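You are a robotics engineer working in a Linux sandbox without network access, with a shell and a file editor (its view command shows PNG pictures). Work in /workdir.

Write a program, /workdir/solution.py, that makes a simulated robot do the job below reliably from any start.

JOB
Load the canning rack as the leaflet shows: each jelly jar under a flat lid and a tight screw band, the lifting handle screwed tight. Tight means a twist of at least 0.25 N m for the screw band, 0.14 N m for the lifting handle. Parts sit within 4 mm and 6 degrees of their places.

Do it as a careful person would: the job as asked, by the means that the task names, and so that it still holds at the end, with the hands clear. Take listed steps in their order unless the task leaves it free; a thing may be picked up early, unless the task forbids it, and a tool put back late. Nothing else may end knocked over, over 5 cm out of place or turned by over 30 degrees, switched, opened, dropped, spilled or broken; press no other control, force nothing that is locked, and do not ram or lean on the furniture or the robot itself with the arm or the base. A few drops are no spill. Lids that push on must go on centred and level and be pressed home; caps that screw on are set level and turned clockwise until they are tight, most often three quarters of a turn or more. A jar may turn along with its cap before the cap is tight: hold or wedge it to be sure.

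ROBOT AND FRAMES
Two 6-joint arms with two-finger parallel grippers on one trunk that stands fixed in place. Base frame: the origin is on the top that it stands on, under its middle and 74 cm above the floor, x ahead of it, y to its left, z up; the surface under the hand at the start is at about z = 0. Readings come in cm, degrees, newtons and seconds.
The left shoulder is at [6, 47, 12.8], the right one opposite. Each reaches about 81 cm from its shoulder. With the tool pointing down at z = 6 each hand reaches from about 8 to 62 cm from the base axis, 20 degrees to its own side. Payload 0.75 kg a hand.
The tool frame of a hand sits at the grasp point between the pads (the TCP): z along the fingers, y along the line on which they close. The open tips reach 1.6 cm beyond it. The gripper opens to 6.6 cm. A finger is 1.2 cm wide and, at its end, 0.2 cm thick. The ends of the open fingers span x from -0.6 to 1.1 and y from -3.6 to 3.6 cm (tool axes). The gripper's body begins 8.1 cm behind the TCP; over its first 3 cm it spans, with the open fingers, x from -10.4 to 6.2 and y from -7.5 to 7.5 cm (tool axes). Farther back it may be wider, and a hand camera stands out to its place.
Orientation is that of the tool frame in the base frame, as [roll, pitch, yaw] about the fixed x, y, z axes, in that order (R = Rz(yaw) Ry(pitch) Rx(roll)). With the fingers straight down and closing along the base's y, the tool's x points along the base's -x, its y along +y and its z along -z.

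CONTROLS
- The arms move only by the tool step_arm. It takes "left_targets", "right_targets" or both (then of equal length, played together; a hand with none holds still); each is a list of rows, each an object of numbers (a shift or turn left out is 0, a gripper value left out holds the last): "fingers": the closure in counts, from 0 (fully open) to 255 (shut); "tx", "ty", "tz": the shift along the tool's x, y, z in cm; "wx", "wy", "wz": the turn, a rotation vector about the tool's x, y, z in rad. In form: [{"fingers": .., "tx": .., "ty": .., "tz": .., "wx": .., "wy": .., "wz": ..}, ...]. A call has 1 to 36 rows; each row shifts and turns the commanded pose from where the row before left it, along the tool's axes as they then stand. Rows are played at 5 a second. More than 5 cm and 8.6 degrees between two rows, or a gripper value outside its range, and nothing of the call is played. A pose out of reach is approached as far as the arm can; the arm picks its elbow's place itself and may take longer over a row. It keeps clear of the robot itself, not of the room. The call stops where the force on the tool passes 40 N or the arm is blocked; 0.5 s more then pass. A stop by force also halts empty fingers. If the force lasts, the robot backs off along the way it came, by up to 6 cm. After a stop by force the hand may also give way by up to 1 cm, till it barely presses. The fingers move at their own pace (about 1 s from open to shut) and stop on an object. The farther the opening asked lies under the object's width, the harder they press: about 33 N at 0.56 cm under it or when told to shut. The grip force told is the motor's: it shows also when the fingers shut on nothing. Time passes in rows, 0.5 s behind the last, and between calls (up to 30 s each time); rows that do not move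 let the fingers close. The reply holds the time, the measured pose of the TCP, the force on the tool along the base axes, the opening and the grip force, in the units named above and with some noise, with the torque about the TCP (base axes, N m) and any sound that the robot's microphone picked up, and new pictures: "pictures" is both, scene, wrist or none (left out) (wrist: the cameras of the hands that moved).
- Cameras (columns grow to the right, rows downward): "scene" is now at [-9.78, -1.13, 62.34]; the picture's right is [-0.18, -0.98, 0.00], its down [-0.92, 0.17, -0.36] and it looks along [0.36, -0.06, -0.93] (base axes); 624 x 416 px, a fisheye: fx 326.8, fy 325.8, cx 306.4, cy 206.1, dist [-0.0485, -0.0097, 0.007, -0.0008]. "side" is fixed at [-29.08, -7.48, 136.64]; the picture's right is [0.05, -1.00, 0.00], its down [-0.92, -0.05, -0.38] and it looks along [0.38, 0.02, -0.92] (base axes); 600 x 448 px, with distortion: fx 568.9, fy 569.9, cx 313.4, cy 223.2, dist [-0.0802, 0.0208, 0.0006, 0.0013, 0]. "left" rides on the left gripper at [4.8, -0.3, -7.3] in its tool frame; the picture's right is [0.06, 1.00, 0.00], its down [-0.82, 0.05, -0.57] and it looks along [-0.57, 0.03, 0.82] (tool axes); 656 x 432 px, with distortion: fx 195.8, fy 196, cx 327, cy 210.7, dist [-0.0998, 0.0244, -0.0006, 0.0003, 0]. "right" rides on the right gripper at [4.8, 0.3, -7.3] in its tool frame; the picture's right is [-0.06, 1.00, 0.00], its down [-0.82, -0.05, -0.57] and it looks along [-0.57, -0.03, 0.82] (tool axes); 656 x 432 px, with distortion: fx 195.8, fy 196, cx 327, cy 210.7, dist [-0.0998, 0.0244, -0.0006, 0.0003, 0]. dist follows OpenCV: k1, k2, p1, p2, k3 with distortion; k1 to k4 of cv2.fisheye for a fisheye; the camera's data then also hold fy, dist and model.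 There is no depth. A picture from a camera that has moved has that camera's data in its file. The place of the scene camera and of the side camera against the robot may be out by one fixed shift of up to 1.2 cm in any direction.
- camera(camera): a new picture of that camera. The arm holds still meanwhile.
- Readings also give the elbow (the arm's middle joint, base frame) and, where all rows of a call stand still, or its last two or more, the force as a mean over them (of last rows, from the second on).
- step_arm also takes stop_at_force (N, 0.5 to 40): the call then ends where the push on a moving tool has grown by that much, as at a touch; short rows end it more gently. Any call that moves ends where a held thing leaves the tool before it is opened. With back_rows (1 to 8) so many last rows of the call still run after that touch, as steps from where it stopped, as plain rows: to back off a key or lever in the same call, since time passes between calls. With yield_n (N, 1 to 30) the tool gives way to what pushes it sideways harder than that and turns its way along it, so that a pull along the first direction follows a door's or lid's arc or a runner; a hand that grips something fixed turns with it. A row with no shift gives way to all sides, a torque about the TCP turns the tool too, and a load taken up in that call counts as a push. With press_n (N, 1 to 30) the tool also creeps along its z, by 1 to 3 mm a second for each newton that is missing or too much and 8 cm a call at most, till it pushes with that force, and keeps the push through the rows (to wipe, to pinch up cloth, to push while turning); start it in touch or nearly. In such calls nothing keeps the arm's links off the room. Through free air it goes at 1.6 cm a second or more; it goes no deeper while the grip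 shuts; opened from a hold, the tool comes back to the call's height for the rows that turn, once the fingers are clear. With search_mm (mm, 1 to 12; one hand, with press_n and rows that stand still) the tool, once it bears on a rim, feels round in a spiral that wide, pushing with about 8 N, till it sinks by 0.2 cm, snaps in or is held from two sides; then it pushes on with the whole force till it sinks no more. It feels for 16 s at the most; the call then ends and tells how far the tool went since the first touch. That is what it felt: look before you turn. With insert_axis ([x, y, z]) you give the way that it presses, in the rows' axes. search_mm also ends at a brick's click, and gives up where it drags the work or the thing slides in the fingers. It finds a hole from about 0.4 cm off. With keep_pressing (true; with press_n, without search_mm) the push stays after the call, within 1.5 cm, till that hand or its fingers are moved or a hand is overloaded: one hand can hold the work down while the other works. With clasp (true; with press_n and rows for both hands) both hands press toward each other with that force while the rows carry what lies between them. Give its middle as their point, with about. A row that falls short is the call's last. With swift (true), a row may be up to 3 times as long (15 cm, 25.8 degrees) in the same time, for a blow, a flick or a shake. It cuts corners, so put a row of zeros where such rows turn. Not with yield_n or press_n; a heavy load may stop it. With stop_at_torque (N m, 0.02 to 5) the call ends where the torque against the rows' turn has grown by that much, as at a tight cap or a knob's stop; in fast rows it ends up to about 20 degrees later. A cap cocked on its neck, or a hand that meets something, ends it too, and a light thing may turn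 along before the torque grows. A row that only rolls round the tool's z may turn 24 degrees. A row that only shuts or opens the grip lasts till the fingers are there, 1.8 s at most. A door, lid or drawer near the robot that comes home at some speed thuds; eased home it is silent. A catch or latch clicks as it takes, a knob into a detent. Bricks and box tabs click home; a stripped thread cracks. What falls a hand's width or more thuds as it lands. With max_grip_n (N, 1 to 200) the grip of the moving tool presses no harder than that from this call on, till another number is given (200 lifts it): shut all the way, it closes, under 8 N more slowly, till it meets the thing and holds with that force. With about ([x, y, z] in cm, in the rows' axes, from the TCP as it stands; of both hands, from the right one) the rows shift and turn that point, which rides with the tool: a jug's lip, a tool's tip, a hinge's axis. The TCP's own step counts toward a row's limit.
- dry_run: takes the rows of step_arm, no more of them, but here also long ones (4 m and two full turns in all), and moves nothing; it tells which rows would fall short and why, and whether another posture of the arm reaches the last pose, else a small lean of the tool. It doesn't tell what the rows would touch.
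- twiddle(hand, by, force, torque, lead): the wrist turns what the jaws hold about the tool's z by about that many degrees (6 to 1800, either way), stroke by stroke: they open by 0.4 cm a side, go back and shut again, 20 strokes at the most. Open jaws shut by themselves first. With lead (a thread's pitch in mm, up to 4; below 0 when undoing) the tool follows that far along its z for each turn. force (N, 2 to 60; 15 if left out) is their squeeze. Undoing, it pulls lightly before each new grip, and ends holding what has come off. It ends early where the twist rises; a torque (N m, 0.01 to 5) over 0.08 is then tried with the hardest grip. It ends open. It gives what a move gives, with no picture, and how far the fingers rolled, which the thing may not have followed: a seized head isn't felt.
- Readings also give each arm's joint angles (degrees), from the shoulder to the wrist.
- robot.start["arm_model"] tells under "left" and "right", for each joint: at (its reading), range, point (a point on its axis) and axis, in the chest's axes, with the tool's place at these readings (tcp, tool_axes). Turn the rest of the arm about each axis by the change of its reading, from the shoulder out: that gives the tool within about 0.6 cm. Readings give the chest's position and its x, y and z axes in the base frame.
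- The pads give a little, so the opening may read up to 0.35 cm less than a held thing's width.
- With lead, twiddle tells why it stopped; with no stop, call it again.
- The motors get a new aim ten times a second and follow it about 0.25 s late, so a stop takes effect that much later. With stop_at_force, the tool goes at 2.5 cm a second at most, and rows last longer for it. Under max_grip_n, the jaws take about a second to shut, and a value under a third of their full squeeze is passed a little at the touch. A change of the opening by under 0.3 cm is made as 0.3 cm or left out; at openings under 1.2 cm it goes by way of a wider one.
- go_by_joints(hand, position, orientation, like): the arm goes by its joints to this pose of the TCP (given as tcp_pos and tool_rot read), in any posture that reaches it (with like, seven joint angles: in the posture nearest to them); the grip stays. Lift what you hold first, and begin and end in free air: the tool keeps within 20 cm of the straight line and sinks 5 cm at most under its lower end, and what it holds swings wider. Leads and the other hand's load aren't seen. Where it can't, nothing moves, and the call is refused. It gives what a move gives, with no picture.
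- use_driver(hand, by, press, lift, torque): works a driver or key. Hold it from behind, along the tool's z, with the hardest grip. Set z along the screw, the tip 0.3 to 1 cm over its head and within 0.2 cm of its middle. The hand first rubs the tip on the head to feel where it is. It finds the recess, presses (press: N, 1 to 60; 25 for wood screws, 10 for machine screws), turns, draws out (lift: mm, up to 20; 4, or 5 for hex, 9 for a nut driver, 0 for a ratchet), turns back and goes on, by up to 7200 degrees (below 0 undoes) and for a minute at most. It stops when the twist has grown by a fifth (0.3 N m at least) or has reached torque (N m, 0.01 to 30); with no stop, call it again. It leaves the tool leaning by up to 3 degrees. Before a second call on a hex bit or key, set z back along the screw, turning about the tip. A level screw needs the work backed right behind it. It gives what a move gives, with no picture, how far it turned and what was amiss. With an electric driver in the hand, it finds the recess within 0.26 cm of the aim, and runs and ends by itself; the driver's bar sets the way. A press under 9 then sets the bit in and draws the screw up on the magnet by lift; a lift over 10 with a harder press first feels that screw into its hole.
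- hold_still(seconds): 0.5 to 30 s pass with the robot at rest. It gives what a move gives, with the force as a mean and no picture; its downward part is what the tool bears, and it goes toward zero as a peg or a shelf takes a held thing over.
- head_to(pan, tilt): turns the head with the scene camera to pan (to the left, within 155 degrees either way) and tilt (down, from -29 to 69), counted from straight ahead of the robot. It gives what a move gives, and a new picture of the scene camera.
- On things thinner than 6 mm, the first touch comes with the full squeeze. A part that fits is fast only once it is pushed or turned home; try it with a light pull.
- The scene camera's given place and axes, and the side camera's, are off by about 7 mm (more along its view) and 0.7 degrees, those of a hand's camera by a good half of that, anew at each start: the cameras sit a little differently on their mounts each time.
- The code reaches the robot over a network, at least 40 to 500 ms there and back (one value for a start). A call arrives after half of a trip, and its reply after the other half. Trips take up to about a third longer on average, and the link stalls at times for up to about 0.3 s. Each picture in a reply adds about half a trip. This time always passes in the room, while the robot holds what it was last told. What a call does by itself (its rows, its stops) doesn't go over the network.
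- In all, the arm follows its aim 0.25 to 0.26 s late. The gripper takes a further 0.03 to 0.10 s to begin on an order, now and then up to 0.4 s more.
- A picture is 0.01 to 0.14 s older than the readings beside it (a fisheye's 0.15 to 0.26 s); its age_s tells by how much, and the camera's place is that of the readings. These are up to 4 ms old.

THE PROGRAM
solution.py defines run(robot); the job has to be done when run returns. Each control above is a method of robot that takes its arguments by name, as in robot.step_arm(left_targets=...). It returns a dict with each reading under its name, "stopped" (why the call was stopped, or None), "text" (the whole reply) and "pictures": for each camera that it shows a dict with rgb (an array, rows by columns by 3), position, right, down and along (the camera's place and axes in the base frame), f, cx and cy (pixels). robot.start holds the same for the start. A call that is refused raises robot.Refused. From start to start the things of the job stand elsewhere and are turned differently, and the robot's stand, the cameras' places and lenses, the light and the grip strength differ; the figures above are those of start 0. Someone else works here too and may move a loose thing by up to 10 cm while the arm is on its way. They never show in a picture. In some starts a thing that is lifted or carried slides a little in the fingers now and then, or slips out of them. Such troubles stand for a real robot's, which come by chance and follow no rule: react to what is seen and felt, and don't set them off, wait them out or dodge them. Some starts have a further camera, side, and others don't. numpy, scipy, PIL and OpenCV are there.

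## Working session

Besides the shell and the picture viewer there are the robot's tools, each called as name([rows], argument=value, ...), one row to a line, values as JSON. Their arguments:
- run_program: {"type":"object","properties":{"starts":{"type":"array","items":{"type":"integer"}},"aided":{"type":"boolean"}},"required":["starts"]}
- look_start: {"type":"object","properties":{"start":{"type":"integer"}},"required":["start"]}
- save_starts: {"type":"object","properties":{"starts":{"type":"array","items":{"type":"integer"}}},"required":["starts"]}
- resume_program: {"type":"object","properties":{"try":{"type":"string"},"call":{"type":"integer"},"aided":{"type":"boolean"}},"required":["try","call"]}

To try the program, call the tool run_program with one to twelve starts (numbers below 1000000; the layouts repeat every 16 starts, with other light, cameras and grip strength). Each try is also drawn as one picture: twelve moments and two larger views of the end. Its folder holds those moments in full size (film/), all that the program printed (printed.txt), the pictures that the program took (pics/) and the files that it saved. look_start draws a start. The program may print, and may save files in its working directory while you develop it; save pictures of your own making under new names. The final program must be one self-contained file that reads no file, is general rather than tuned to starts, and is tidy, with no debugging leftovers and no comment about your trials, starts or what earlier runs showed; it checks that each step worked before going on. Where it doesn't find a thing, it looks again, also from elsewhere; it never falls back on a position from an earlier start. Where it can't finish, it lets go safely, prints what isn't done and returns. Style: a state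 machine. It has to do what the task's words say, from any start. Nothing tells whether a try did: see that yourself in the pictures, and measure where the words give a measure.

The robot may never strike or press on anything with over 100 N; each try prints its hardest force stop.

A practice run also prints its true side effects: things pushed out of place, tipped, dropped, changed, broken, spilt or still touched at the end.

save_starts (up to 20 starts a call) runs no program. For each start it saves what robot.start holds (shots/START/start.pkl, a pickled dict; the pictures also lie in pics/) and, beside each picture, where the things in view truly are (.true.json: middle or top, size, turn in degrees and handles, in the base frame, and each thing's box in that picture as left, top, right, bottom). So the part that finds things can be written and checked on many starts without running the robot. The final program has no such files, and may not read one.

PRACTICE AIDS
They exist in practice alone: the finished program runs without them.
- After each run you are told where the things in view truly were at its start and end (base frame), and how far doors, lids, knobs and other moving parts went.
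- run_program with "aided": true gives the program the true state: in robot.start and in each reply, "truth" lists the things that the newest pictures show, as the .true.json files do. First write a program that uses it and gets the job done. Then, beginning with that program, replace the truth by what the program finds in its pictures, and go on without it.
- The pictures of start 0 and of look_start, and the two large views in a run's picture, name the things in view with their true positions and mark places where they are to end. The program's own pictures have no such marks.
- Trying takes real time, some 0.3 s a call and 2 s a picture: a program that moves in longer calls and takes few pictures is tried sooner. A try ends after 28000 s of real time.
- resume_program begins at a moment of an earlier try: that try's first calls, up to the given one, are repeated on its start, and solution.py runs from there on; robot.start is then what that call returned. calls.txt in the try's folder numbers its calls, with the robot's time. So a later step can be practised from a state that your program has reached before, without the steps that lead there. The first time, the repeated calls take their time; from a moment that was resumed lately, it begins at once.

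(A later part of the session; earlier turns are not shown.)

```bash
cd /workdir; cat mont.py | head -30; ls -t runs/026_start301/pics/*.png | sort | awk -F/ '{print $NF}' | awk -F_ '$1>690 && $1<790' | tr '\n' ' '; cat src/c_vision.py
```

```text
import sys, cv2, numpy as np
# usage: mont.py out cols scale files...
out,cols,scale=sys.argv[1],int(sys.argv[2]),float(sys.argv[3])
ims=[]
for f in sys.argv[4:]:
    crop=None
    if '@' in f:
        f,c=f.split('@'); crop=[int(v) for v in c.split(',')]
    im=cv2.imread(f)
    if crop: im=im[crop[1]:crop[3],crop[0]:crop[2]]
    im=cv2.resize(im,None,fx=scale,fy=scale,interpolation=cv2.INTER_CUBIC if scale>1 else cv2.INTER_AREA)
    cv2.putText(im,f.split('/')[-1][:-4],(4,14),0,0.45,(0,255,255),1)
    ims.append(im)
h=max(i.shape[0] for i in ims); w=max(i.shape[1] for i in ims)
rows=(len(ims)+cols-1)//cols
M=np.zeros((rows*h,cols*w,3),np.uint8)
for k,i in enumerate(ims):
    M[k//cols*h:k//cols*h+i.shape[0],k%cols*w:k%cols*w+i.shape[1]]=i
cv2.imwrite(out,M)
729_right.png 732_left.png 734_left.png 736_left.png 738_left.png 740_left.png 742_left.png 748_left.png 763_left.png 781_right.png 783_scene.png 785_right.png 787_scene.png 789_right.png 

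# ---------------------------------------------------------------- finding the parts

def ramp(value, low, high):
    return np.clip((value - low) / (high - low), 0, 1)


class Colours:
    """How much each pixel of a picture looks like each material, judged against the green of the table."""

    def __init__(self, rgb):
        log = np.log(cv2.GaussianBlur(rgb, (0, 0), 0.7) + 4)
        tones = np.dstack([log[..., 1], log[..., 0] - log[..., 1], log[..., 2] - log[..., 1]])
        green = (tones[..., 1:].max(axis=2) < -0.03) & (tones[..., 1:].sum(axis=2) < -0.26) & (rgb[..., 1] > 50)
        light, red, blue = np.moveaxis(tones - np.median(tones[green] if green.any() else tones[0], axis=0), 2, 0)
        self.log = np.log(rgb + 25)
        grey = self.log.mean(axis=2, keepdims=True)
        self.sharp = 2 * (self.log - grey) + grey - cv2.GaussianBlur(grey, (0, 0), 1.8)[..., None]
        self.light, self.warmth = np.ascontiguousarray(light), red - blue
        self.purple = ramp(np.minimum(red, blue), 0.35, 0.55)
        self.gold = ramp(-blue - 0.9 * np.maximum(red, 0), 0.0, 0.12) * ramp(red, 0.04, 0.14) * ramp(light, -1.9, -1.5)
        self.wood = ramp(red, 0.25, 0.35) * ramp(-blue, 0.05, 0.15) * (1 - self.gold)
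        self.black = ramp(-light, 0.8, 1.4) * (1 - self.purple)
        self.metal = ramp(blue + 0.5 * red, 0.07, 0.14) * ramp(-red, -0.35, -0.25) * (1 - self.black)
        self.paper = self.metal * ramp(light, 0.0, 0.15)
        self.table = 1 - np.max([self.purple, self.gold, self.wood, self.black, self.metal], axis=0)
        self.of = {JAR: ramp(red, 0.1, 0.18) * ramp(blue, 0.06, 0.13) * ramp(-light, 0.2, 0.5), BAND: self.gold,
                   LID: 1 - self.purple - self.gold - self.wood, HANDLE: self.black}

    @cached_property
    def plain(self):
        """Where no small dark spot, like a hole of the rack, is near."""
        grey = cv2.GaussianBlur(self.log[..., 1], (0, 0), 1.6)
        xx, xy, yy = (cv2.Sobel(grey, -1, *order, scale=1 / 4) for order in ((2, 0), (1, 1), (0, 2)))
        return 1 - cv2.dilate(ramp(xx + yy - np.hypot(xx - yy, 2 * xy), 0.03, 0.06), np.ones((9, 9)))

    @cached_property
    def slopes(self):
        smooth = cv2.GaussianBlur(self.sharp, (0, 0), 0.8)
        return [cv2.Sobel(smooth, -1, *order, scale=1 / 8) for order in ((1, 0), (0, 1))]


def ring_mean(plan, image, inner, outer):
    """The mean of an image over a ring round each point of a plan; what is unseen counts a little against it."""
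    reach = int(outer / plan.step)
    radius = np.hypot(*np.mgrid[-reach:reach + 1, -reach:reach + 1]) * plan.step
    ring = ((radius >= inner) & (radius <= outer)).astype(np.float32)
    seen = plan.seen.astype(np.float32)
    total, weight = (cv2.filter2D(layer, -1, ring / ring.sum(), borderType=cv2.BORDER_CONSTANT)
                     for layer in (plan.draw(image) * seen, seen))
    return total / np.maximum(weight, 0.65)


def summits(plan, score, least):
    """The places of a plan where score is highest for some way round, the best first."""
    score = cv2.GaussianBlur(score, (0, 0), 1.0)
    found = []
    tops = np.argwhere((score == ndimage.maximum_filter(score, 9)) & (score > least))
    for index in sorted(tops, key=lambda index: -score[tuple(index)]):
        if all(gap(plan.point(index), other) > 4 for other, _ in found):
            found.append((plan.point(index), float(score[tuple(index)])))
    return found


def find_rack(view):
    """The middle of the rack in a view of the whole table, or None."""
    plan, colours = Plan(view, np.array([32, 0, PLATE_Z]), np.array([36, 50]), 0.4), view.colours
    inside = ring_mean(plan, 1 - colours.table - colours.wood, 0, PLATE_R)
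    around = ring_mean(plan, colours.table, PLATE_R + 0.6, PLATE_R + 2.2)
    found = summits(plan, inside * around * np.all(np.abs(plan.xy - [32, 0]) < [20, 33], axis=2), 0.3)
    return at_height(found[0][0], 0) if found else None


def find_scenery(view, rack):
    """Upright cylinders (x, y, radius, top) over the lid board and the leaning leaflet."""
    plan = Plan(view, np.array([35, 0, 0.0]), np.array([45, 66]), 0.5)
    wood = ndimage.binary_opening(ring_mean(plan, view.colours.wood, 0, 1.0) > 0.4, iterations=2)
    columns = [(*point, 1.5, BOARD_Z) for point in plan.xy[::3, ::3][wood[::3, ::3]]]
    white = (plan.draw(view.colours.paper) > 0.5) & (np.linalg.norm(plan.xy - rack[:2], axis=2) > PLATE_R + 0.5)
    paper = cv2.morphologyEx(white.astype(np.uint8), cv2.MORPH_CLOSE, np.ones((5, 5), np.uint8))
    paper = ndimage.binary_fill_holes(np.pad(paper, ((0, 1), (0, 0)), constant_values=1))[:-1]
    paper = cv2.morphologyEx(paper.astype(np.uint8), cv2.MORPH_OPEN, np.ones((15, 15), np.uint8))
    foot = np.array([plan.xy[line.argmax(), k] for k, line in enumerate(paper.T) if line.any()]).reshape(-1, 2)
    foot = foot[(foot[:, 0] > 25) & (foot[:, 0] < 64) & (np.abs(foot[:, 1]) < 55)]
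    if len(foot) > 30:
        slope = np.median((foot[20:, 0] - foot[:-20, 0]) / (foot[20:, 1] - foot[:-20, 1]))
        offset = np.median(foot[:, 0] - slope * foot[:, 1])
        margin = np.abs(plan.xy[..., 0] - slope * plan.xy[..., 1] - offset - 1.5) < 1.5
        runs, _ = ndimage.label(ndimage.binary_closing((white & margin).any(axis=0), iterations=9))
        along = plan.xy[0, runs == np.argmax(np.bincount(runs, runs > 0)), 1]
        for y in np.linspace(along[0], along[-1], len(along) // 4 + 2):
            columns += [(offset + slope * y + back, y - slope * back, 1.8, top) for back, top in LEAFLET_SLOPE]
    return columns


def handle_score(view, knob, axes):
    """For each axis, how well a rod and a flange stand out from the table behind a knob."""
    along = np.r_[-3.0, -2.2, 0.3, 0.6, np.arange(1.2, 8.3, 0.5)][:, None]
    width = np.where(along < 1, 1.1, 0.35)
    points = knob + axes[:, None] * (along - KNOB_Z)
    aside = unit(np.cross(axes, knob - view.p))[:, None]
    log = view.colours.log
    left, right = (view.sample(log, view.project(points + side * aside * (width + 1.1))) for side in (-1, 1))
    middle = np.array([view.sample(log, view.project(points + side * aside * width)) for side in np.linspace(-1, 1, 5)])
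    contrast = np.minimum(*(np.linalg.norm(middle - beside, axis=3) for beside in (left, right))).max(axis=0)
    uv, colours = view.project(points), view.colours
    other = view.sample(colours.purple + colours.gold + colours.wood + colours.black, uv)
    fits = ramp(contrast - 0.3 * np.linalg.norm(left - right, axis=2), 0.06, 0.25) * (1 - np.minimum(other, 1)) * view.sees(uv)
    return fits[:, 2:].mean(axis=1) - 0.25 * fits[:, :2].mean(axis=1)


def find_handle(view, centre, half):
    """Likely poses of the handle, lying or standing, each with a score."""
    found = []
    for z, axes in ((HANDLE.radius, np.array([towards(a) for a in np.arange(0, 360, 2) * DEG])),
                    (KNOB_Z, unit(np.array([[x, y, 1] for x in (-0.03, 0, 0.03) for y in (-0.03, 0, 0.03)])))):
        plan = Plan(view, at_height(centre, z), half, 0.25)
        dark = ring_mean(plan, view.colours.black, 0, 1.35) - ring_mean(plan, view.colours.black, 2.0, 2.8)
        for knob, darkness in summits(plan, dark, 0.3)[:12]:
            scores = handle_score(view, knob, axes)
            axis = UP if z == KNOB_Z else axes[np.argmax(scores)]
            found.append((Thing(HANDLE, knob - KNOB_Z * axis, axis), float(scores.max() * np.sqrt(darkness))))
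    return [(thing, score) for thing, score in found if score > 0.25]


def find_things(view, centre, half):
    """What might be parts on the table round centre, roughly placed."""
    colours, found = view.colours, find_handle(view, centre, half)
    for kind, image, heights, top, inner, outer, least in ((JAR, colours.purple, [0], JELLY_Z, 0, 2.1, 0.1),
                                                           (BAND, colours.gold, [0], 1.2, 2.05, 2.8, 0.3),
                                                           (LID, colours.metal, LID_RESTS, 0.3, 0, 2.35, 0.2)):
        for z in heights:
            plan = Plan(view, at_height(centre, z + top), half, 0.25)
            beside = colours.metal + colours.black + colours.purple if kind is LID else image
            score = ring_mean(plan, image, inner, outer) - ring_mean(plan, beside, outer + 0.5, outer + 1.3)
            if kind is BAND:
                score -= 0.5 * ring_mean(plan, image, 0, 1.0)
            if kind is LID:
                wood = ring_mean(plan, colours.wood, 2.6, 4.5)
                score += (wood if z else 0.1 - wood) * 0.3 - 0.15 - ring_mean(plan, colours.purple, 0, 4)
            found += [(Thing(kind, at_height(point, z)), value) for point, value in summits(plan, score, least)]
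    plan = Plan(view, at_height(centre, JAR.radius), half, 0.25)
    tipped = ring_mean(plan, colours.of[JAR], 0, 2.4) - 2 * ring_mean(plan, colours.of[JAR], 4.8, 5.6)
    found += [(Thing(JAR, at_height(point, 0)), 0.2 * value) for point, value in summits(plan, tipped, 0.2)]
    for thing, score in found:
        thing.score = score
    return [thing for thing, _ in found if np.all(thing.middle[:2] > TABLE_LOW) and np.all(thing.middle[:2] < TABLE_HIGH)]


def distinct(things):
    """The clearest of parts that are found in the same place."""
    kept = []
    for thing in sorted(things, key=lambda thing: -thing.score):
        if all(gap(thing.middle, other.middle) > 3.5 for other in kept):
            kept.append(thing)
    return kept


# ---------------------------------------------------------------- measuring a part

def contour(thing, eye):
    """Points on the edges that a part shows to an eye, and the directions of those edges."""
    frame = turn_onto(UP, thing.axis)
    eye = frame.T @ (eye - thing.p)
    solids, arcs = TIPPED_JAR if thing.kind is JAR and lean(thing.axis) > 50 * DEG else PROFILES[thing.kind]
    distance, facing_eye = np.hypot(*eye[:2]), heading_of(eye)
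    points, directions = [], []

    def circle(radius, z, side=0):
        angles = np.arange(0, 2 * np.pi, 0.28 / radius)
        angles = angles[side * (distance * np.cos(angles - facing_eye) - radius) >= 0]
        points.extend(radius * towards(a) + z * UP for a in angles)
        directions.extend(towards(a + np.pi / 2) for a in angles)

    for radius, low, high in solids:
        circle(radius, low, 1 if eye[2] > low else -1)
        circle(radius, high, -1 if eye[2] > high else 1)
        for side in (-1, 1) if distance > radius else ():
            edge = radius * towards(facing_eye + side * np.arccos(radius / distance))
            heights = np.arange(low + 0.2, high, min(0.3 * np.linalg.norm(eye - [0, 0, high]) / distance, 2))
            points.extend(edge + z * UP for z in heights)
            directions.extend(UP for _ in heights)
    for arc in arcs:
        circle(*arc)
    points, directions = np.array(points), np.array(directions)
    if len(solids) > 1:
        rays = points[:, None] + unit(eye - points)[:, None] * np.outer([1, -1], np.geomspace(0.1, 12, 30)).reshape(-1, 1)
        off_axis, z = np.hypot(rays[..., 0], rays[..., 1]), rays[..., 2]
        shown = ~np.any([(off_axis < radius - 0.02) & (z > low) & (z < high) for radius, low, high in solids], axis=(0, 2))
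        points, directions = (points[shown], directions[shown]) if shown.any() else (points, directions)
    return thing.p + points @ frame.T, directions @ frame.T


class Outline:
    """The edges of a part as a view should show them."""

    def __init__(self, view, thing):
        self.view, (self.points, directions) = view, contour(thing, view.p)
        self.uv, self.shown = view.project(self.points), view.in_sight(self.points)
        self.normals = unit(view.project(self.points + 0.01 * directions) - self.uv) @ np.array([[0, 1], [-1, 0]])

    def support(self, uv):
        """How clearly the picture has edges that run the same way at these pixels."""
        view, nx, ny = self.view, self.normals[:, :1], self.normals[:, 1:]
        dx, dy = (view.sample(slope, uv) for slope in view.colours.slopes)
        excess = np.linalg.norm(dx * nx + dy * ny, axis=2) - 1.5 * np.linalg.norm(dx * ny - dy * nx, axis=2)
        return np.tanh(np.maximum(excess, 0) / 0.025) * view.sees(uv) * self.shown

    def closeness(self):
        """For each point, how exactly it lies on an edge."""
        offset = strongest_edges(self.view, self.view.colours.sharp, self.uv, self.normals, 3, signed=False)[0]
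        return self.support(self.uv[None] + self.normals * offset[:, None])[0] * np.exp(-(offset / 1.0) ** 2)

    def pull(self, reach):
        """A function that tells how far the points, once moved, lie from the edges within reach."""
        offset, strength = strongest_edges(self.view, self.view.colours.sharp, self.uv, self.normals, reach, signed=False)
        weight = np.tanh(strength / 0.025) * self.shown
        return lambda move: weight * (((self.view.project(move(self.points)) - self.uv) * self.normals).sum(axis=1) - offset)


def fit_outline(views, thing, freedoms):
    """Moves a part till its edges lie on those of the pictures, and scores how many of them do.

    Each freedom is a shift, a turn about the part's middle, and the amounts of it to try first.
    """
    shifts, turns = (np.array([freedom[k] for freedom in freedoms], float) for k in (0, 1))

    def mover(x):
        return lambda points: points + x @ shifts + (points - thing.middle) @ (from_vector(x @ turns) - np.eye(3)).T

    def posed(x):
        return Thing(thing.kind, mover(x)(thing.p), from_vector(x @ turns) @ thing.axis)

    trials, merits = np.stack(np.meshgrid(*(freedom[2] for freedom in freedoms)), -1).reshape(-1, 1, len(freedoms)), 0
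    for outline in (Outline(view, thing) for view in views):
        points = outline.points + trials @ shifts + np.cross(trials @ turns, outline.points - thing.middle)
        merits = merits + outline.support(outline.view.project(points)).sum(axis=1)
    thing = posed(trials[np.argmax(merits), 0])
    for reach in (3, 2, 1.5):
        pulls = [Outline(view, thing).pull(reach) for view in views]
        thing = posed(least_squares(lambda x: np.concatenate([x] + [pull(mover(x)) for pull in pulls]),
                                    np.zeros(len(freedoms)), loss="cauchy", f_scale=0.6).x)
    outlines, aside = [Outline(view, thing) for view in views], np.array([-1.0, 0.0, 1.0])[:, None, None]
    near = sum(outline.support(outline.uv + outline.normals * aside).max(axis=0).sum() for outline in outlines)
    shown = np.concatenate([outline.shown for outline in outlines])
    thing.score, thing.looks = near / max(shown.sum(), 0.6 * len(shown)), len(views)
    return thing


def rings_on(thing, rings):
    """Points on rings (radius, height) round the axis of a part."""
    return thing.p + np.concatenate([radius * CIRCLE + z * UP for radius, z in rings]) @ turn_onto(UP, thing.axis).T


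def mean_at(points, views, image_of):
    """The mean of an image of each view's colours over those of some points that the view shows."""
    shown = [view.sample(image_of(view.colours), view.project(points))[view.in_sight(points)] for view in views]
    return np.concatenate(shown).sum() / max(sum(map(len, shown)), 6)


def colour_share(views, thing):
    return mean_at(rings_on(thing, COLOURED[thing.kind]), views, lambda colours: colours.of[thing.kind])


def confirmed(view, thing, least=0.6):
    """The fitted part if enough of its edges are there and, for a lid or a band, its colour; else None."""
    coloured = thing.kind in (JAR, HANDLE) or colour_share([view], thing) > LEAST_COLOUR[thing.kind]
    return thing if thing.score > least and coloured else None


def shifted(view, thing, spread, free_height=False):
    """A part moved on its level, or also along the line of sight, onto the edges of a picture."""
    none, steps = np.zeros(3), np.arange(-spread, spread + 0.01, 0.1)
    freedoms = [([1, 0, 0], none, steps), ([0, 1, 0], none, steps)]
    if free_height:
        ray = view.p - thing.p - thing.axis * thing.kind.height
        freedoms.append((ray / ray[2], none, [-0.6, -0.3, 0, 0.3, 0.6]))
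    return fit_outline([view], thing, freedoms)


def measure(view, thing, spread=1.0):
    """A part in the rack, placed exactly by its edges; None if it isn't there."""
    return confirmed(view, shifted(view, thing, spread, free_height=thing.kind in SCREWED), LEAST_IN_RACK[thing.kind])


def locate(view, thing):
    """Measures a loose part; a lid is taken to rest at the height that suits its size and the wood round it."""
    def suits(lid):
        wood = view.sample(view.colours.wood, view.project(lid.p + (LID.radius + 0.5) * CIRCLE))
        return lid.score + 0.15 * ((wood.mean() > 0.12) == (lid.p[2] > 0))

    if thing.kind is not LID:
        return confirmed(view, shifted(view, thing, 2.0))
    ray = thing.p - view.p
    lids = (confirmed(view, shifted(view, Thing(LID, thing.p + ray * (z - thing.p[2]) / ray[2]), 2.0)) for z in LID_RESTS)
    return max(filter(None, lids), key=suits, default=None)


def measure_held(view, load, p, R):
    """A part in the fingers of a hand at pose (p, R), in the tool frame; as it was unless it clearly slid."""
    none, steps = np.zeros(3), np.arange(-0.8, 0.81, 0.1)
    freedoms = [(R[:, 0], none, steps), (R[:, 1] / 5, none, [0])]
    if load.kind is not LID:
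        freedoms += [(R[:, 2], none, steps[::2]), (none, R[:, 1] / 5, steps[::2]), (none, R[:, 0] / 50, [0])]
    found = confirmed(view, fit_outline([view], load.carried(p, R), freedoms))
    if found is None:
        return load
    found = found.relative(p, R)
    tilted = load.kind is HANDLE or load.kind is JAR and found.axis @ load.axis < np.cos(3 * DEG)
    axis = unit(found.axis * [1, 0, 1]) if tilted else load.axis
    shift = found.p + found.axis * load.kind.height - load.p - axis * load.kind.height
    return Thing(load.kind, load.p + shift * [1, 0, 1] * ((np.abs(shift) > 0.17) | tilted), axis)


# ---------------------------------------------------------------- a part that lies anyhow

def directions(count):
    """Directions spread evenly over the sphere, from straight up to straight down."""
    z, turn = np.linspace(1, -1, count), np.arange(count) * np.pi * (3 - np.sqrt(5))
    return np.c_[np.sqrt(1 - z * z) * np.cos(turn), np.sqrt(1 - z * z) * np.sin(turn), z]


def gather(views, kind, points, tangents):
    """What several views show at points in space: a layer of edges along each tangent, and one of a kind's colour."""
    layers, count = np.full((len(tangents) + 1, *points.shape[:2]), 0.3, np.float32), 1
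    layers[-1] = 0.5
    for view in views:
        dx, dy = view.colours.slopes
        xx, xy, yy = (cv2.GaussianBlur((a * b).sum(axis=2), (0, 0), 1.0) for a, b in ((dx, dx), (dx, dy), (dy, dy)))
        uv, shown = view.project(points), view.in_sight(points)
        even, odd = view.sample(xx - yy, uv), view.sample(2 * xy, uv)
        turn, strength = np.arctan2(odd, even) / 2, np.tanh(np.hypot(even, odd) ** 0.5 / 0.03) * shown
        across = np.stack([np.cos(turn), np.sin(turn)], -1)
        normals = np.stack([((view.project(points + step) - uv) * across).sum(axis=2) for step in 0.01 * np.eye(3)], -1)
        normals = unit(normals + 1e-9).astype(np.float32)
        for layer, tangent in zip(layers, tangents.astype(np.float32)):
            layer += strength * np.maximum(1 - 6 * (normals @ tangent) ** 2, 0)
        layers[-1] += view.sample(view.colours.of[kind] * (view.colours.plain if kind is LID else 1), uv) * shown
        count = count + shown
    layers /= count.astype(np.float32)
    return layers


def rough_poses(views, kind, centre):
    """The poses round centre in which the edges and the colour of a kind suit the views best."""
    step, size, tangents = 0.3, np.array([50, 50, 36]), directions(120)[:60]
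    margin, origin = int(np.hypot(kind.radius, kind.height / 2) / step) + 2, at_height(centre, 0) - step * size * [0.5, 0.5, 0]
    first = np.array([margin, margin, 4])
    grid = origin + step * (np.moveaxis(np.indices(first + size + margin), 0, -1) - first)
    layers = gather(views, kind, grid.reshape(len(grid), -1, 3), tangents).reshape(-1, *grid.shape[:3])
    best, best_axis = np.zeros(size), np.zeros((*size, 3))

    def summed(points, numbers, low):
        corners = np.round(points / step).astype(int) + first
        total = sum(layers[n, i:i + size[0], j:j + size[1], k + low:k + size[2]] for n, (i, j, k) in zip(numbers, corners))
        return np.pad(total / len(corners), ((0, 0), (0, 0), (low, 0)))

    for axis in directions(400)[:200 if kind is LID else 400]:
        thing = posed_at(kind, np.zeros(3), axis)
        points, ways = (values[::2] for values in contour(thing, 20 * UP))
        rings, low = rings_on(thing, COLOURED[kind])[::2], max(int(-outline_of(thing)[:, 2].min() / step - 1.5), 0)
        score = summed(points, np.abs(ways @ tangents.T).argmax(axis=1), low) * (0.3 + summed(rings, [-1] * len(rings), low))
        best_axis[score > best], best = axis, np.maximum(best, score)
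    tops = []
    for top in sorted(np.argwhere(best == ndimage.maximum_filter(best, 5)), key=lambda top: -best[tuple(top)])[:40]:
        if sum(np.linalg.norm(top - other) * step < 3 for other in tops) < 2:
            tops.append(top)
    return [posed_at(kind, origin + step * top, best_axis[tuple(top)]) for top in tops[:8]]


def shows_underside(views, lid):
    """Whether a lid shows its underside, which is evenly lit, and cream within a rim of metal."""
    disc, rim = (mean_at(rings_on(lid, [(radius, 0.3)]), views, lambda colours: colours.warmth) for radius in (1.75, 2.3))
    points = rings_on(lid, [(radius, 0.3) for radius in (0.5, 1.1, 1.7)])
    lights = [view.sample(view.colours.light, view.project(points))[view.in_sight(points)] for view in views]
    return disc - rim - 0.6 * np.median([light.std() for light in lights if len(light) > 15] or [1]) > -0.023


def merit(views, thing):
    """How well a fitted part explains the views; this also tells its two ends apart."""
    outlines = [Outline(view, thing) for view in views]
    closeness = sum(outline.closeness().sum() for outline in outlines) / max(sum(outline.shown.sum() for outline in outlines), 1)
    hole = mean_at(rings_on(thing, [(1.7, 1.45)]), views, lambda colours: colours.gold) if thing.kind is BAND else 0
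    return closeness + 0.3 * (thing.score + colour_share(views, thing) - hole)


def find_anyhow(views, kind, centre, leniency):
    """The parts of a kind that several views show near centre, however they lie."""
    fits, none = [], np.zeros(3)
    for guess in rough_poses(views, kind, centre):
        ways = turn_onto(UP, guess.axis).T
        freedoms = [(way, none, [-0.2, 0, 0.2]) for way in ways] + [(none, way / 3, [-0.3, 0, 0.3]) for way in ways[:2]]
        fits += [fit_outline(views, thing, freedoms) for thing in [guess] + [guess.flipped()] * (kind is not LID)]
    found = []
    for thing in sorted(fits, key=lambda thing: -merit(views, thing)):
        plain = kind is not LID or mean_at(rings_on(thing, COLOURED[LID]), views, lambda colours: colours.plain) > 0.75
        clear = thing.score > LEAST_EDGES[kind] - leniency and colour_share(views, thing) > LEAST_COLOUR[kind] and plain
        if clear and all(np.linalg.norm(thing.middle - other.middle) > 3 for other in found):
            found.append(thing.flipped() if kind is LID and shows_underside(views, thing) else thing)
    return found
```

```bash
cd /workdir; P=runs/026_start301/pics; python3 mont.py /tmp/m.png 2 1.0 $P/763_left.png $P/781_right.png $P/783_scene.png $P/785_right.png; cat dev/data.py
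```

```text
import sys, os, glob, json, pickle
sys.path.insert(0,'/workdir')
exec(open('/workdir/core.py').read()); exec(open('/workdir/dev/log.py').read())
NAMES = {'homemade jelly jar': JAR, 'flat lid': LID, 'screw band': BAND, 'lifting handle': HANDLE}
KIND = {k.name: k for k in (JAR, LID, BAND, HANDLE)}
def records(d):
    """one dict per picture taken in a run"""
    L = readlog(d); files = sorted(glob.glob(d + '/pics/*.png'), key=lambda f: (int(os.path.basename(f).split('_')[0]), f))
    files = [f for f in files if not os.path.basename(f).startswith('000_')]
    out = []; i = 0; x = None
    for name, k, o, n in L[1:]:
        if name == 'view':
            out[-1].update(k); x = k['x']; continue
        if name == 'placed':
            out[-1].update(k); x = k['x']; continue
        if o and o.get('pictures'):
            for cam, pic in o['pictures'].items():
                f = files[i]; i += 1
                assert f.endswith(cam + '.png'), (f, cam, n)
                out.append(dict(file=f, cam=cam, pic=pic, truth=o.get('truth'), n=n, run=d, tag='scene' if cam == 'scene' else None, x=x))
    return out
def view_of(r):
    pic = dict(r['pic'], rgb=cv2.imread(r['file'])[..., ::-1]); v = View(pic)
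    if 'p' in r:
        v.p, v.R = r['p'], r['R']; p, R = r['mount']
        for solid in finger_solids(r['opening']):
            corners = np.clip(v.pixels((solid - p) @ R), -3000, 3000).astype(np.int32)
            cv2.fillConvexPoly(v.blind, cv2.convexHull(corners), 1.0)
    v.truth = r['truth']; return v
def all_records(pattern='/workdir/runs/018_*'):
    return [r for d in sorted(glob.glob(pattern)) for r in records(d)]
if __name__ == '__main__':
    from collections import Counter
    R = all_records(); print(len(R)); print(Counter((r['tag'], r.get('state'), r.get('load') and r['load'][0]) for r in R))
    print(R[0]['truth'][:3]); print([t['name'] for t in R[0]['truth']])
```

View /tmp/m.png

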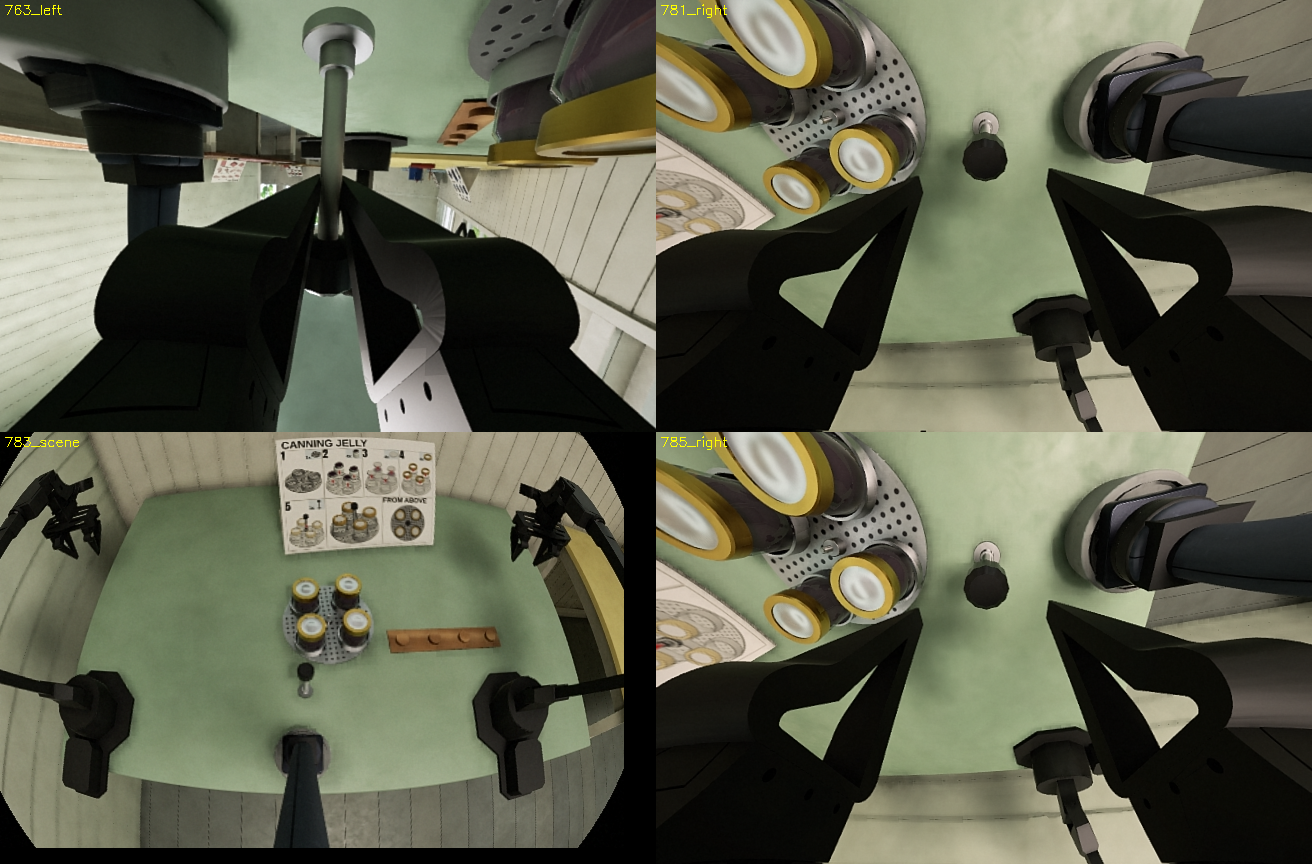

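```bash
cd /workdir; cat src/a_geometry.py; cat runs/026_start301/pics/785_right.json
```

```text
"""Loads a canning rack: four jars, four flat lids, four screw bands, then the lifting handle.

Lengths are in cm, angles in radians unless marked with DEG. The holes of the rack serve as a
calibration target, so that each arm learns where its hand truly is; every grasp and every
placement is then aimed with the hand camera.
"""
from collections import Counter, namedtuple
from functools import cached_property, lru_cache
from itertools import chain, islice, product

import cv2
import numpy as np
from scipy import ndimage
from scipy.optimize import least_squares, linear_sum_assignment
from scipy.spatial import cKDTree
from scipy.spatial.transform import Rotation

DEG = np.pi / 180
UP = np.array([0.0, 0.0, 1.0])
CIRCLE = np.array([[np.cos(a), np.sin(a), 0.0] for a in np.arange(12) * np.pi / 6])

# The arms
UPPER_ARM, UPPER_BEND, FOREARM, HAND = np.hypot(30, 6), np.arctan2(6, 30), 30.0, 19.98
JOINT_LOW = np.array([-165, -95, 41, -160, 15, -170]) * DEG
JOINT_HIGH = np.array([165, 66, 172, 160, 121, 170]) * DEG
JOINT_PLAY = np.array([0.14, 0.90, 0.50, 0.18, 0.32, 0.10]) * DEG
JOINT_SPRING = 260 / DEG  # of shoulder and elbow, in N cm for each radian
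FULL_OPENING, TIP, PAD_X, PAD_Z = 6.6, 1.6, 0.27, 1.1

# The rack
HOLE_PITCH, PLATE_R, PLATE_Z = 1.2, 10.1, 0.7
CUP_OFFSET, CUP_R, CUP_Z = 4.6, 3.24, 2.85
STUD_Z = 3.4

# The parts: their places in the rack, their size, where the TCP stands over their underside and off
# their axis, and the width and force of the grip
Kind = namedtuple("Kind", "name places radius height grip offset width squeeze")
CUPS, STUD = (0, 1, 2, 3), 4
JAR = Kind("jar", CUPS, 2.8, 6.6, 5.3, PAD_X, 5.5, 200)
LID = Kind("lid", CUPS, 2.5, 0.45, 1.42, PAD_X, 4.85, 12)
BAND = Kind("band", CUPS, 2.85, 1.5, 2.0, 0.1, 5.55, 200)
HANDLE = Kind("handle", (STUD,), 1.5, 11.3, 10.6, 0.1, 2.85, 200)
LEAFLET_ORDER, SCREWED, BELOW = (JAR, LID, BAND, HANDLE), (BAND, HANDLE), {LID: JAR, BAND: LID}
KNOB_Z, JELLY_Z = 10.15, 6.3
BOARD_Z, LID_RESTS = 0.7, (0.0, 1.5)  # a lid rests on the table or on a peg of the board

# Grips across a part that lies anyhow: height, width, and the least and most degrees between its axis and the hand
ANY_GRIPS = {JAR: ((4.0, 5.5, 0, 180), (2.2, 5.5, 120, 180)), LID: ((0.22, 4.85, 0, 180),), BAND: ((0.75, 5.55, 0, 180),),
             HANDLE: ((6.8, 0.9, 52, 124), (3.5, 0.9, 52, 124), (KNOB_Z, 2.85, 0, 25))}
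TOPPLING = (30, 45, 58, 66)  # tilts in degrees from which a lid or a band comes to lie the right way up

# The edges that the parts show: of cylinders (radius, from, to), and arcs (radius, height, near side 1 or far side -1)
PROFILES = {JAR: ([], [(2.1, 6.6, 1), (2.17, 6.0, -1)]),
            LID: ([], [(2.5, 0.3, 0)]),
            BAND: ([(2.79, 0.0, 1.45)], [(2.0, 1.5, 0)]),
            HANDLE: ([(1.48, 0.2, 0.7), (0.5, 0.7, 9.1), (1.43, 9.15, 10.98)], [])}

TIPPED_JAR = ([(2.47, 0.35, 4.6), (2.08, 4.6, 6.1)], [])

# Rings (radius, height) on which the parts show their colours
COLOURED = {JAR: ((1.6, 1.5), (1.6, 3.5), (1.4, 5.5)), LID: ((0.7, 0.25), (1.5, 0.25), (2.2, 0.25)),
            BAND: ((2.2, 1.3), (2.6, 1.3)), HANDLE: ((0.8, 9.6), (0.8, 10.6))}
LEAST_COLOUR = {JAR: 0.55, LID: 0.88, BAND: 0.4, HANDLE: 0.45}
LEAST_GUESS = {JAR: 0.25, LID: 0.55, BAND: 0.45, HANDLE: 0.3}
LEAST_EDGES = {JAR: 0.7, LID: 0.76, BAND: 0.72, HANDLE: 0.63}
LEAST_IN_RACK = {JAR: 0.85, LID: 0.6, BAND: 0.85, HANDLE: 0.7}

# The part of the table that is searched, and how the leaflet leans: how far behind its foot, how high
TABLE_LOW, TABLE_HIGH, WALL_Y = (-9, -68), (66, 68), 69
LEAFLET_SLOPE = ((1.5, 6), (3.5, 12), (5.5, 18), (7.5, 27))

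# Heights of the parts' undersides in the rack: where they first touch, and where they end
TOUCH_Z = {JAR: PLATE_Z, LID: 7.1, BAND: 6.85, HANDLE: 2.5}
SEAT_Z = {JAR: PLATE_Z, LID: 7.1, BAND: 6.25, HANDLE: 2.0}

# Tightening a band: heights of the two grips, half the turning hand's sweep, and the twists to reach (N m)
HOLD_Z, TURN_Z, SWEEP = 4.2, 7.3, 8 * DEG
HOLDER_TWIST, TURNER_TWIST, HANDLE_TWIST = 0.38, 0.55, 0.27
LIGHT_PRESS, FIRM_PRESS, FULL_SQUEEZE = 5.0, 9.0, 33.0
MAX_SWEEPS, MAX_HANDLE_STEPS = 30, 170
PATIENCE = 140  # states that may pass without progress

# Looks at the rack for calibration: how far short of it and aside, how high, turn and pitch in degrees
CALIBRATION_POSES = ((5, 0, 16, 0, 15), (2, -3, 13, 50, 15), (2, 3, 13, -50, 15), (12, 0, 12, 0, -15),
                     (0, 0, 17, 150, 0), (0, 0, 17, -150, 0), (8, 0, 20, 0, 20))


def rot_y(a):
    c, s = np.cos(a), np.sin(a)
    return np.array([[c, 0, s], [0, 1, 0], [-s, 0, c]])


def rot_z(a):
    c, s = np.cos(a), np.sin(a)
    return np.array([[c, -s, 0], [s, c, 0], [0, 0, 1]])


def from_vector(v):
    return cv2.Rodrigues(np.asarray(v, float))[0]


def to_vector(R):
    return Rotation.from_matrix(R).as_rotvec()


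def unit(v):
    return v / np.linalg.norm(v, axis=-1, keepdims=True)


def wrap(a, period=2 * np.pi):
    return (a + period / 2) % period - period / 2


def at_height(p, z):
    return np.array([p[0], p[1], z], float)


def towards(heading):
    return np.array([np.cos(heading), np.sin(heading), 0.0])


def heading_of(direction):
    return float(np.arctan2(direction[1], direction[0]))


def gap(a, b):
    """Distance between two points as seen from above."""
    return float(np.hypot(a[0] - b[0], a[1] - b[1]))


def lean(axis):
    """Angle between a direction and the vertical."""
    return float(np.arccos(np.clip(axis[2], -1, 1)))


def angle_between(R0, R1):
    return float(np.linalg.norm(to_vector(R0.T @ R1)))


def turn_onto(a, b):
    """The smallest rotation that takes direction a to direction b."""
    normal = np.cross(a, b) + [1e-12, 0, 0]
    return from_vector(unit(normal) * np.arctan2(np.linalg.norm(normal), a @ b))


def facing(heading, pitch=0.0):
    """Fingers down, the hand camera looking towards heading; a pitch below 0 points them ahead."""
    return rot_z(heading) @ rot_y(pitch) @ np.diag([-1.0, 1.0, -1.0])


def forward(q, longer=(0.0, 0.0)):
    """Tool pose for joint angles q, measured from the shoulder."""
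    waist = rot_z(q[0])
    forearm = waist @ rot_y(q[1] + q[2])
    R = forearm @ rot_z(q[3]) @ rot_y(q[4]) @ rot_z(q[5])
    elbow = (waist @ rot_y(q[1] + UPPER_BEND))[:, 2] * (UPPER_ARM + longer[0])
    return elbow + forearm[:, 2] * (FOREARM + longer[1]) + R[:, 2] * HAND, R


def inverse(p, R, longer=(0.0, 0.0)):
    """Joint angles for a tool pose measured from the shoulder; beyond reach the arm is stretched."""
    upper, fore = UPPER_ARM + longer[0], FOREARM + longer[1]
    wrist = p - R[:, 2] * HAND
    bend = np.arccos(np.clip((wrist @ wrist - upper ** 2 - fore ** 2) / (2 * upper * fore), -1, 1))
    rise = np.arctan2(np.hypot(*wrist[:2]), wrist[2]) - np.arctan2(fore * np.sin(bend), upper + fore * np.cos(bend))
    waist = np.arctan2(wrist[1], wrist[0])
    M = (rot_z(waist) @ rot_y(rise + bend)).T @ R
    return np.array([waist, rise - UPPER_BEND, bend + UPPER_BEND, np.arctan2(M[1, 2], M[0, 2]),
                     np.arccos(np.clip(M[2, 2], -1, 1)), np.arctan2(M[2, 1], -M[2, 0])])


class Thing:
    """A part: the middle of its underside, its axis, how clearly and in how many close views it was seen, and
    whether it is astray, that is, not simply upright on the table or on a peg."""

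    def __init__(self, kind, p, axis=UP):
        self.kind, self.p, self.axis = kind, np.array(p, float), np.array(axis, float)
        self.score, self.looks, self.astray = 0.0, 0, lean(self.axis) > 1 * DEG

    @property
    def middle(self):
        return self.p + self.axis * self.kind.height / 2

    def carried(self, p, R):
        """A thing given in the frame (p, R), as seen from outside."""
        return Thing(self.kind, p + R @ self.p, R @ self.axis)

    def relative(self, p, R):
        return Thing(self.kind, R.T @ (self.p - p), R.T @ self.axis)

    def moved(self, middle, axis):
        thing = posed_at(self.kind, middle, axis)
        thing.score, thing.looks = self.score, self.looks
        return thing

    def flipped(self):
        return self.moved(self.middle, -self.axis)


def posed_at(kind, middle, axis):
    return Thing(kind, middle - axis * kind.height / 2, axis)


class View:
    """A picture with its lens and the pose of its camera."""

    def __init__(self, picture):
        self.rgb = picture["rgb"].astype(np.float32)
        self.K = np.array([[picture["f"], 0, picture["cx"]],
                           [0, picture.get("fy", picture["f"]), picture["cy"]], [0, 0, 1.0]])
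        self.fisheye = picture.get("model") == "fisheye"
        self.dist = np.array(picture.get("dist", np.zeros(5)), float)
        self.p = np.array(picture["position"], float)
        u, _, vt = np.linalg.svd(np.array([picture["right"], picture["down"], picture["along"]], float).T)
        self.R = u @ vt
        self.blind = np.zeros(self.rgb.shape[:2], np.float32)
        self.screens = []

    @cached_property
    def colours(self):
        return Colours(self.rgb)

    def pixels(self, local):
        z = np.maximum(local[..., 2], 1e-2)
        x, y, k = local[..., 0] / z, local[..., 1] / z, self.dist
        r2 = x * x + y * y
        if self.fisheye:
            r = np.sqrt(r2) + 1e-12
            t = np.arctan(r)
            scale = t * (1 + t ** 2 * (k[0] + t ** 2 * (k[1] + t ** 2 * (k[2] + t ** 2 * k[3])))) / r
            u, v = x * scale, y * scale
        else:
            r2 = np.minimum(r2, 9.0)
            scale = 1 + r2 * (k[0] + r2 * (k[1] + r2 * k[4]))
            u = x * scale + 2 * k[2] * x * y + k[3] * (r2 + 2 * x * x)
            v = y * scale + k[2] * (r2 + 2 * y * y) + 2 * k[3] * x * y
        return np.stack([self.K[0, 0] * u + self.K[0, 2], self.K[1, 1] * v + self.K[1, 2]], -1)

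    def project(self, points):
        return self.pixels((np.asarray(points, float) - self.p) @ self.R)

    @staticmethod
    def sample(image, uv, outside=0):
        uv = np.clip(uv, -1e4, 1e4).astype(np.float32)
        grid = uv if uv.ndim == 3 else uv[None]
        values = cv2.remap(image, grid[..., 0], grid[..., 1], cv2.INTER_LINEAR,
                           borderMode=cv2.BORDER_CONSTANT, borderValue=outside)
        return values if uv.ndim == 3 else values[0]

    def sees(self, uv):
        return self.sample(self.blind, uv, outside=1) < 0.05

    def in_sight(self, points):
        """Which points are in the picture and not behind one of its screens, upright cylinders (x, y, radius, top)."""
        clear, rays = self.sees(self.project(points)), self.p - points
        for x, y, radius, top in self.screens:
            offset = [x, y] - points[..., :2]
            nearest = (offset * rays[..., :2]).sum(axis=-1) / ((rays[..., :2] ** 2).sum(axis=-1) + 1e-9)
            along = np.clip(nearest, 0, (top - points[..., 2]) / rays[..., 2])
            clear &= (points[..., 2] > top) | (np.linalg.norm(offset - along[..., None] * rays[..., :2], axis=-1) > radius)
        return clear

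    def hide(self, points):
        """Marks what a convex body with these corners covers as blind."""
        points = points[unit(points - self.p) @ self.R[:, 2] > 0.15]
        if len(points) > 2:
            cv2.fillConvexPoly(self.blind, cv2.convexHull(np.clip(self.project(points), -3000, 3000).astype(np.int32)), 1.0)

    def shows(self, thing):
        around = thing.middle + thing.kind.radius * np.array([[1, 0, 0], [-1, 0, 0], [0, 1, 0], [0, -1, 0]])
        return bool(np.all(self.sees(self.project(around))))


class Plan:
    """A view redrawn from above on the level plane through centre."""

    def __init__(self, view, centre, half, step):
        half = np.broadcast_to(half, 2)
        self.view, self.step, self.z = view, step, centre[2]
        self.origin = np.array(centre[:2]) - half
        x, y = np.meshgrid(*(self.origin[k] + np.arange(0, 2 * half[k], step) for k in (0, 1)), indexing="ij")
        self.xy = np.stack([x, y], -1)
        self.uv = view.project(np.dstack([x, y, np.full_like(x, self.z)]))
        self.seen = view.sees(self.uv)

    def draw(self, image):
        return self.view.sample(image, self.uv)

    def point(self, index):
        return at_height(self.origin + np.asarray(index) * self.step, self.z)
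{"position": [12.82, -4.76, 23.4], "right": [-0.9679, 0.2501, -0.0265], "down": [0.1939, 0.8092, 0.5546], "along": [0.1601, 0.5316, -0.8318], "f": 195.8, "cx": 327.0, "cy": 210.7, "fy": 196.0, "dist": [-0.0998, 0.0244, -0.0006, 0.0003, 0], "model": "radial", "age_s": 0.027}
```

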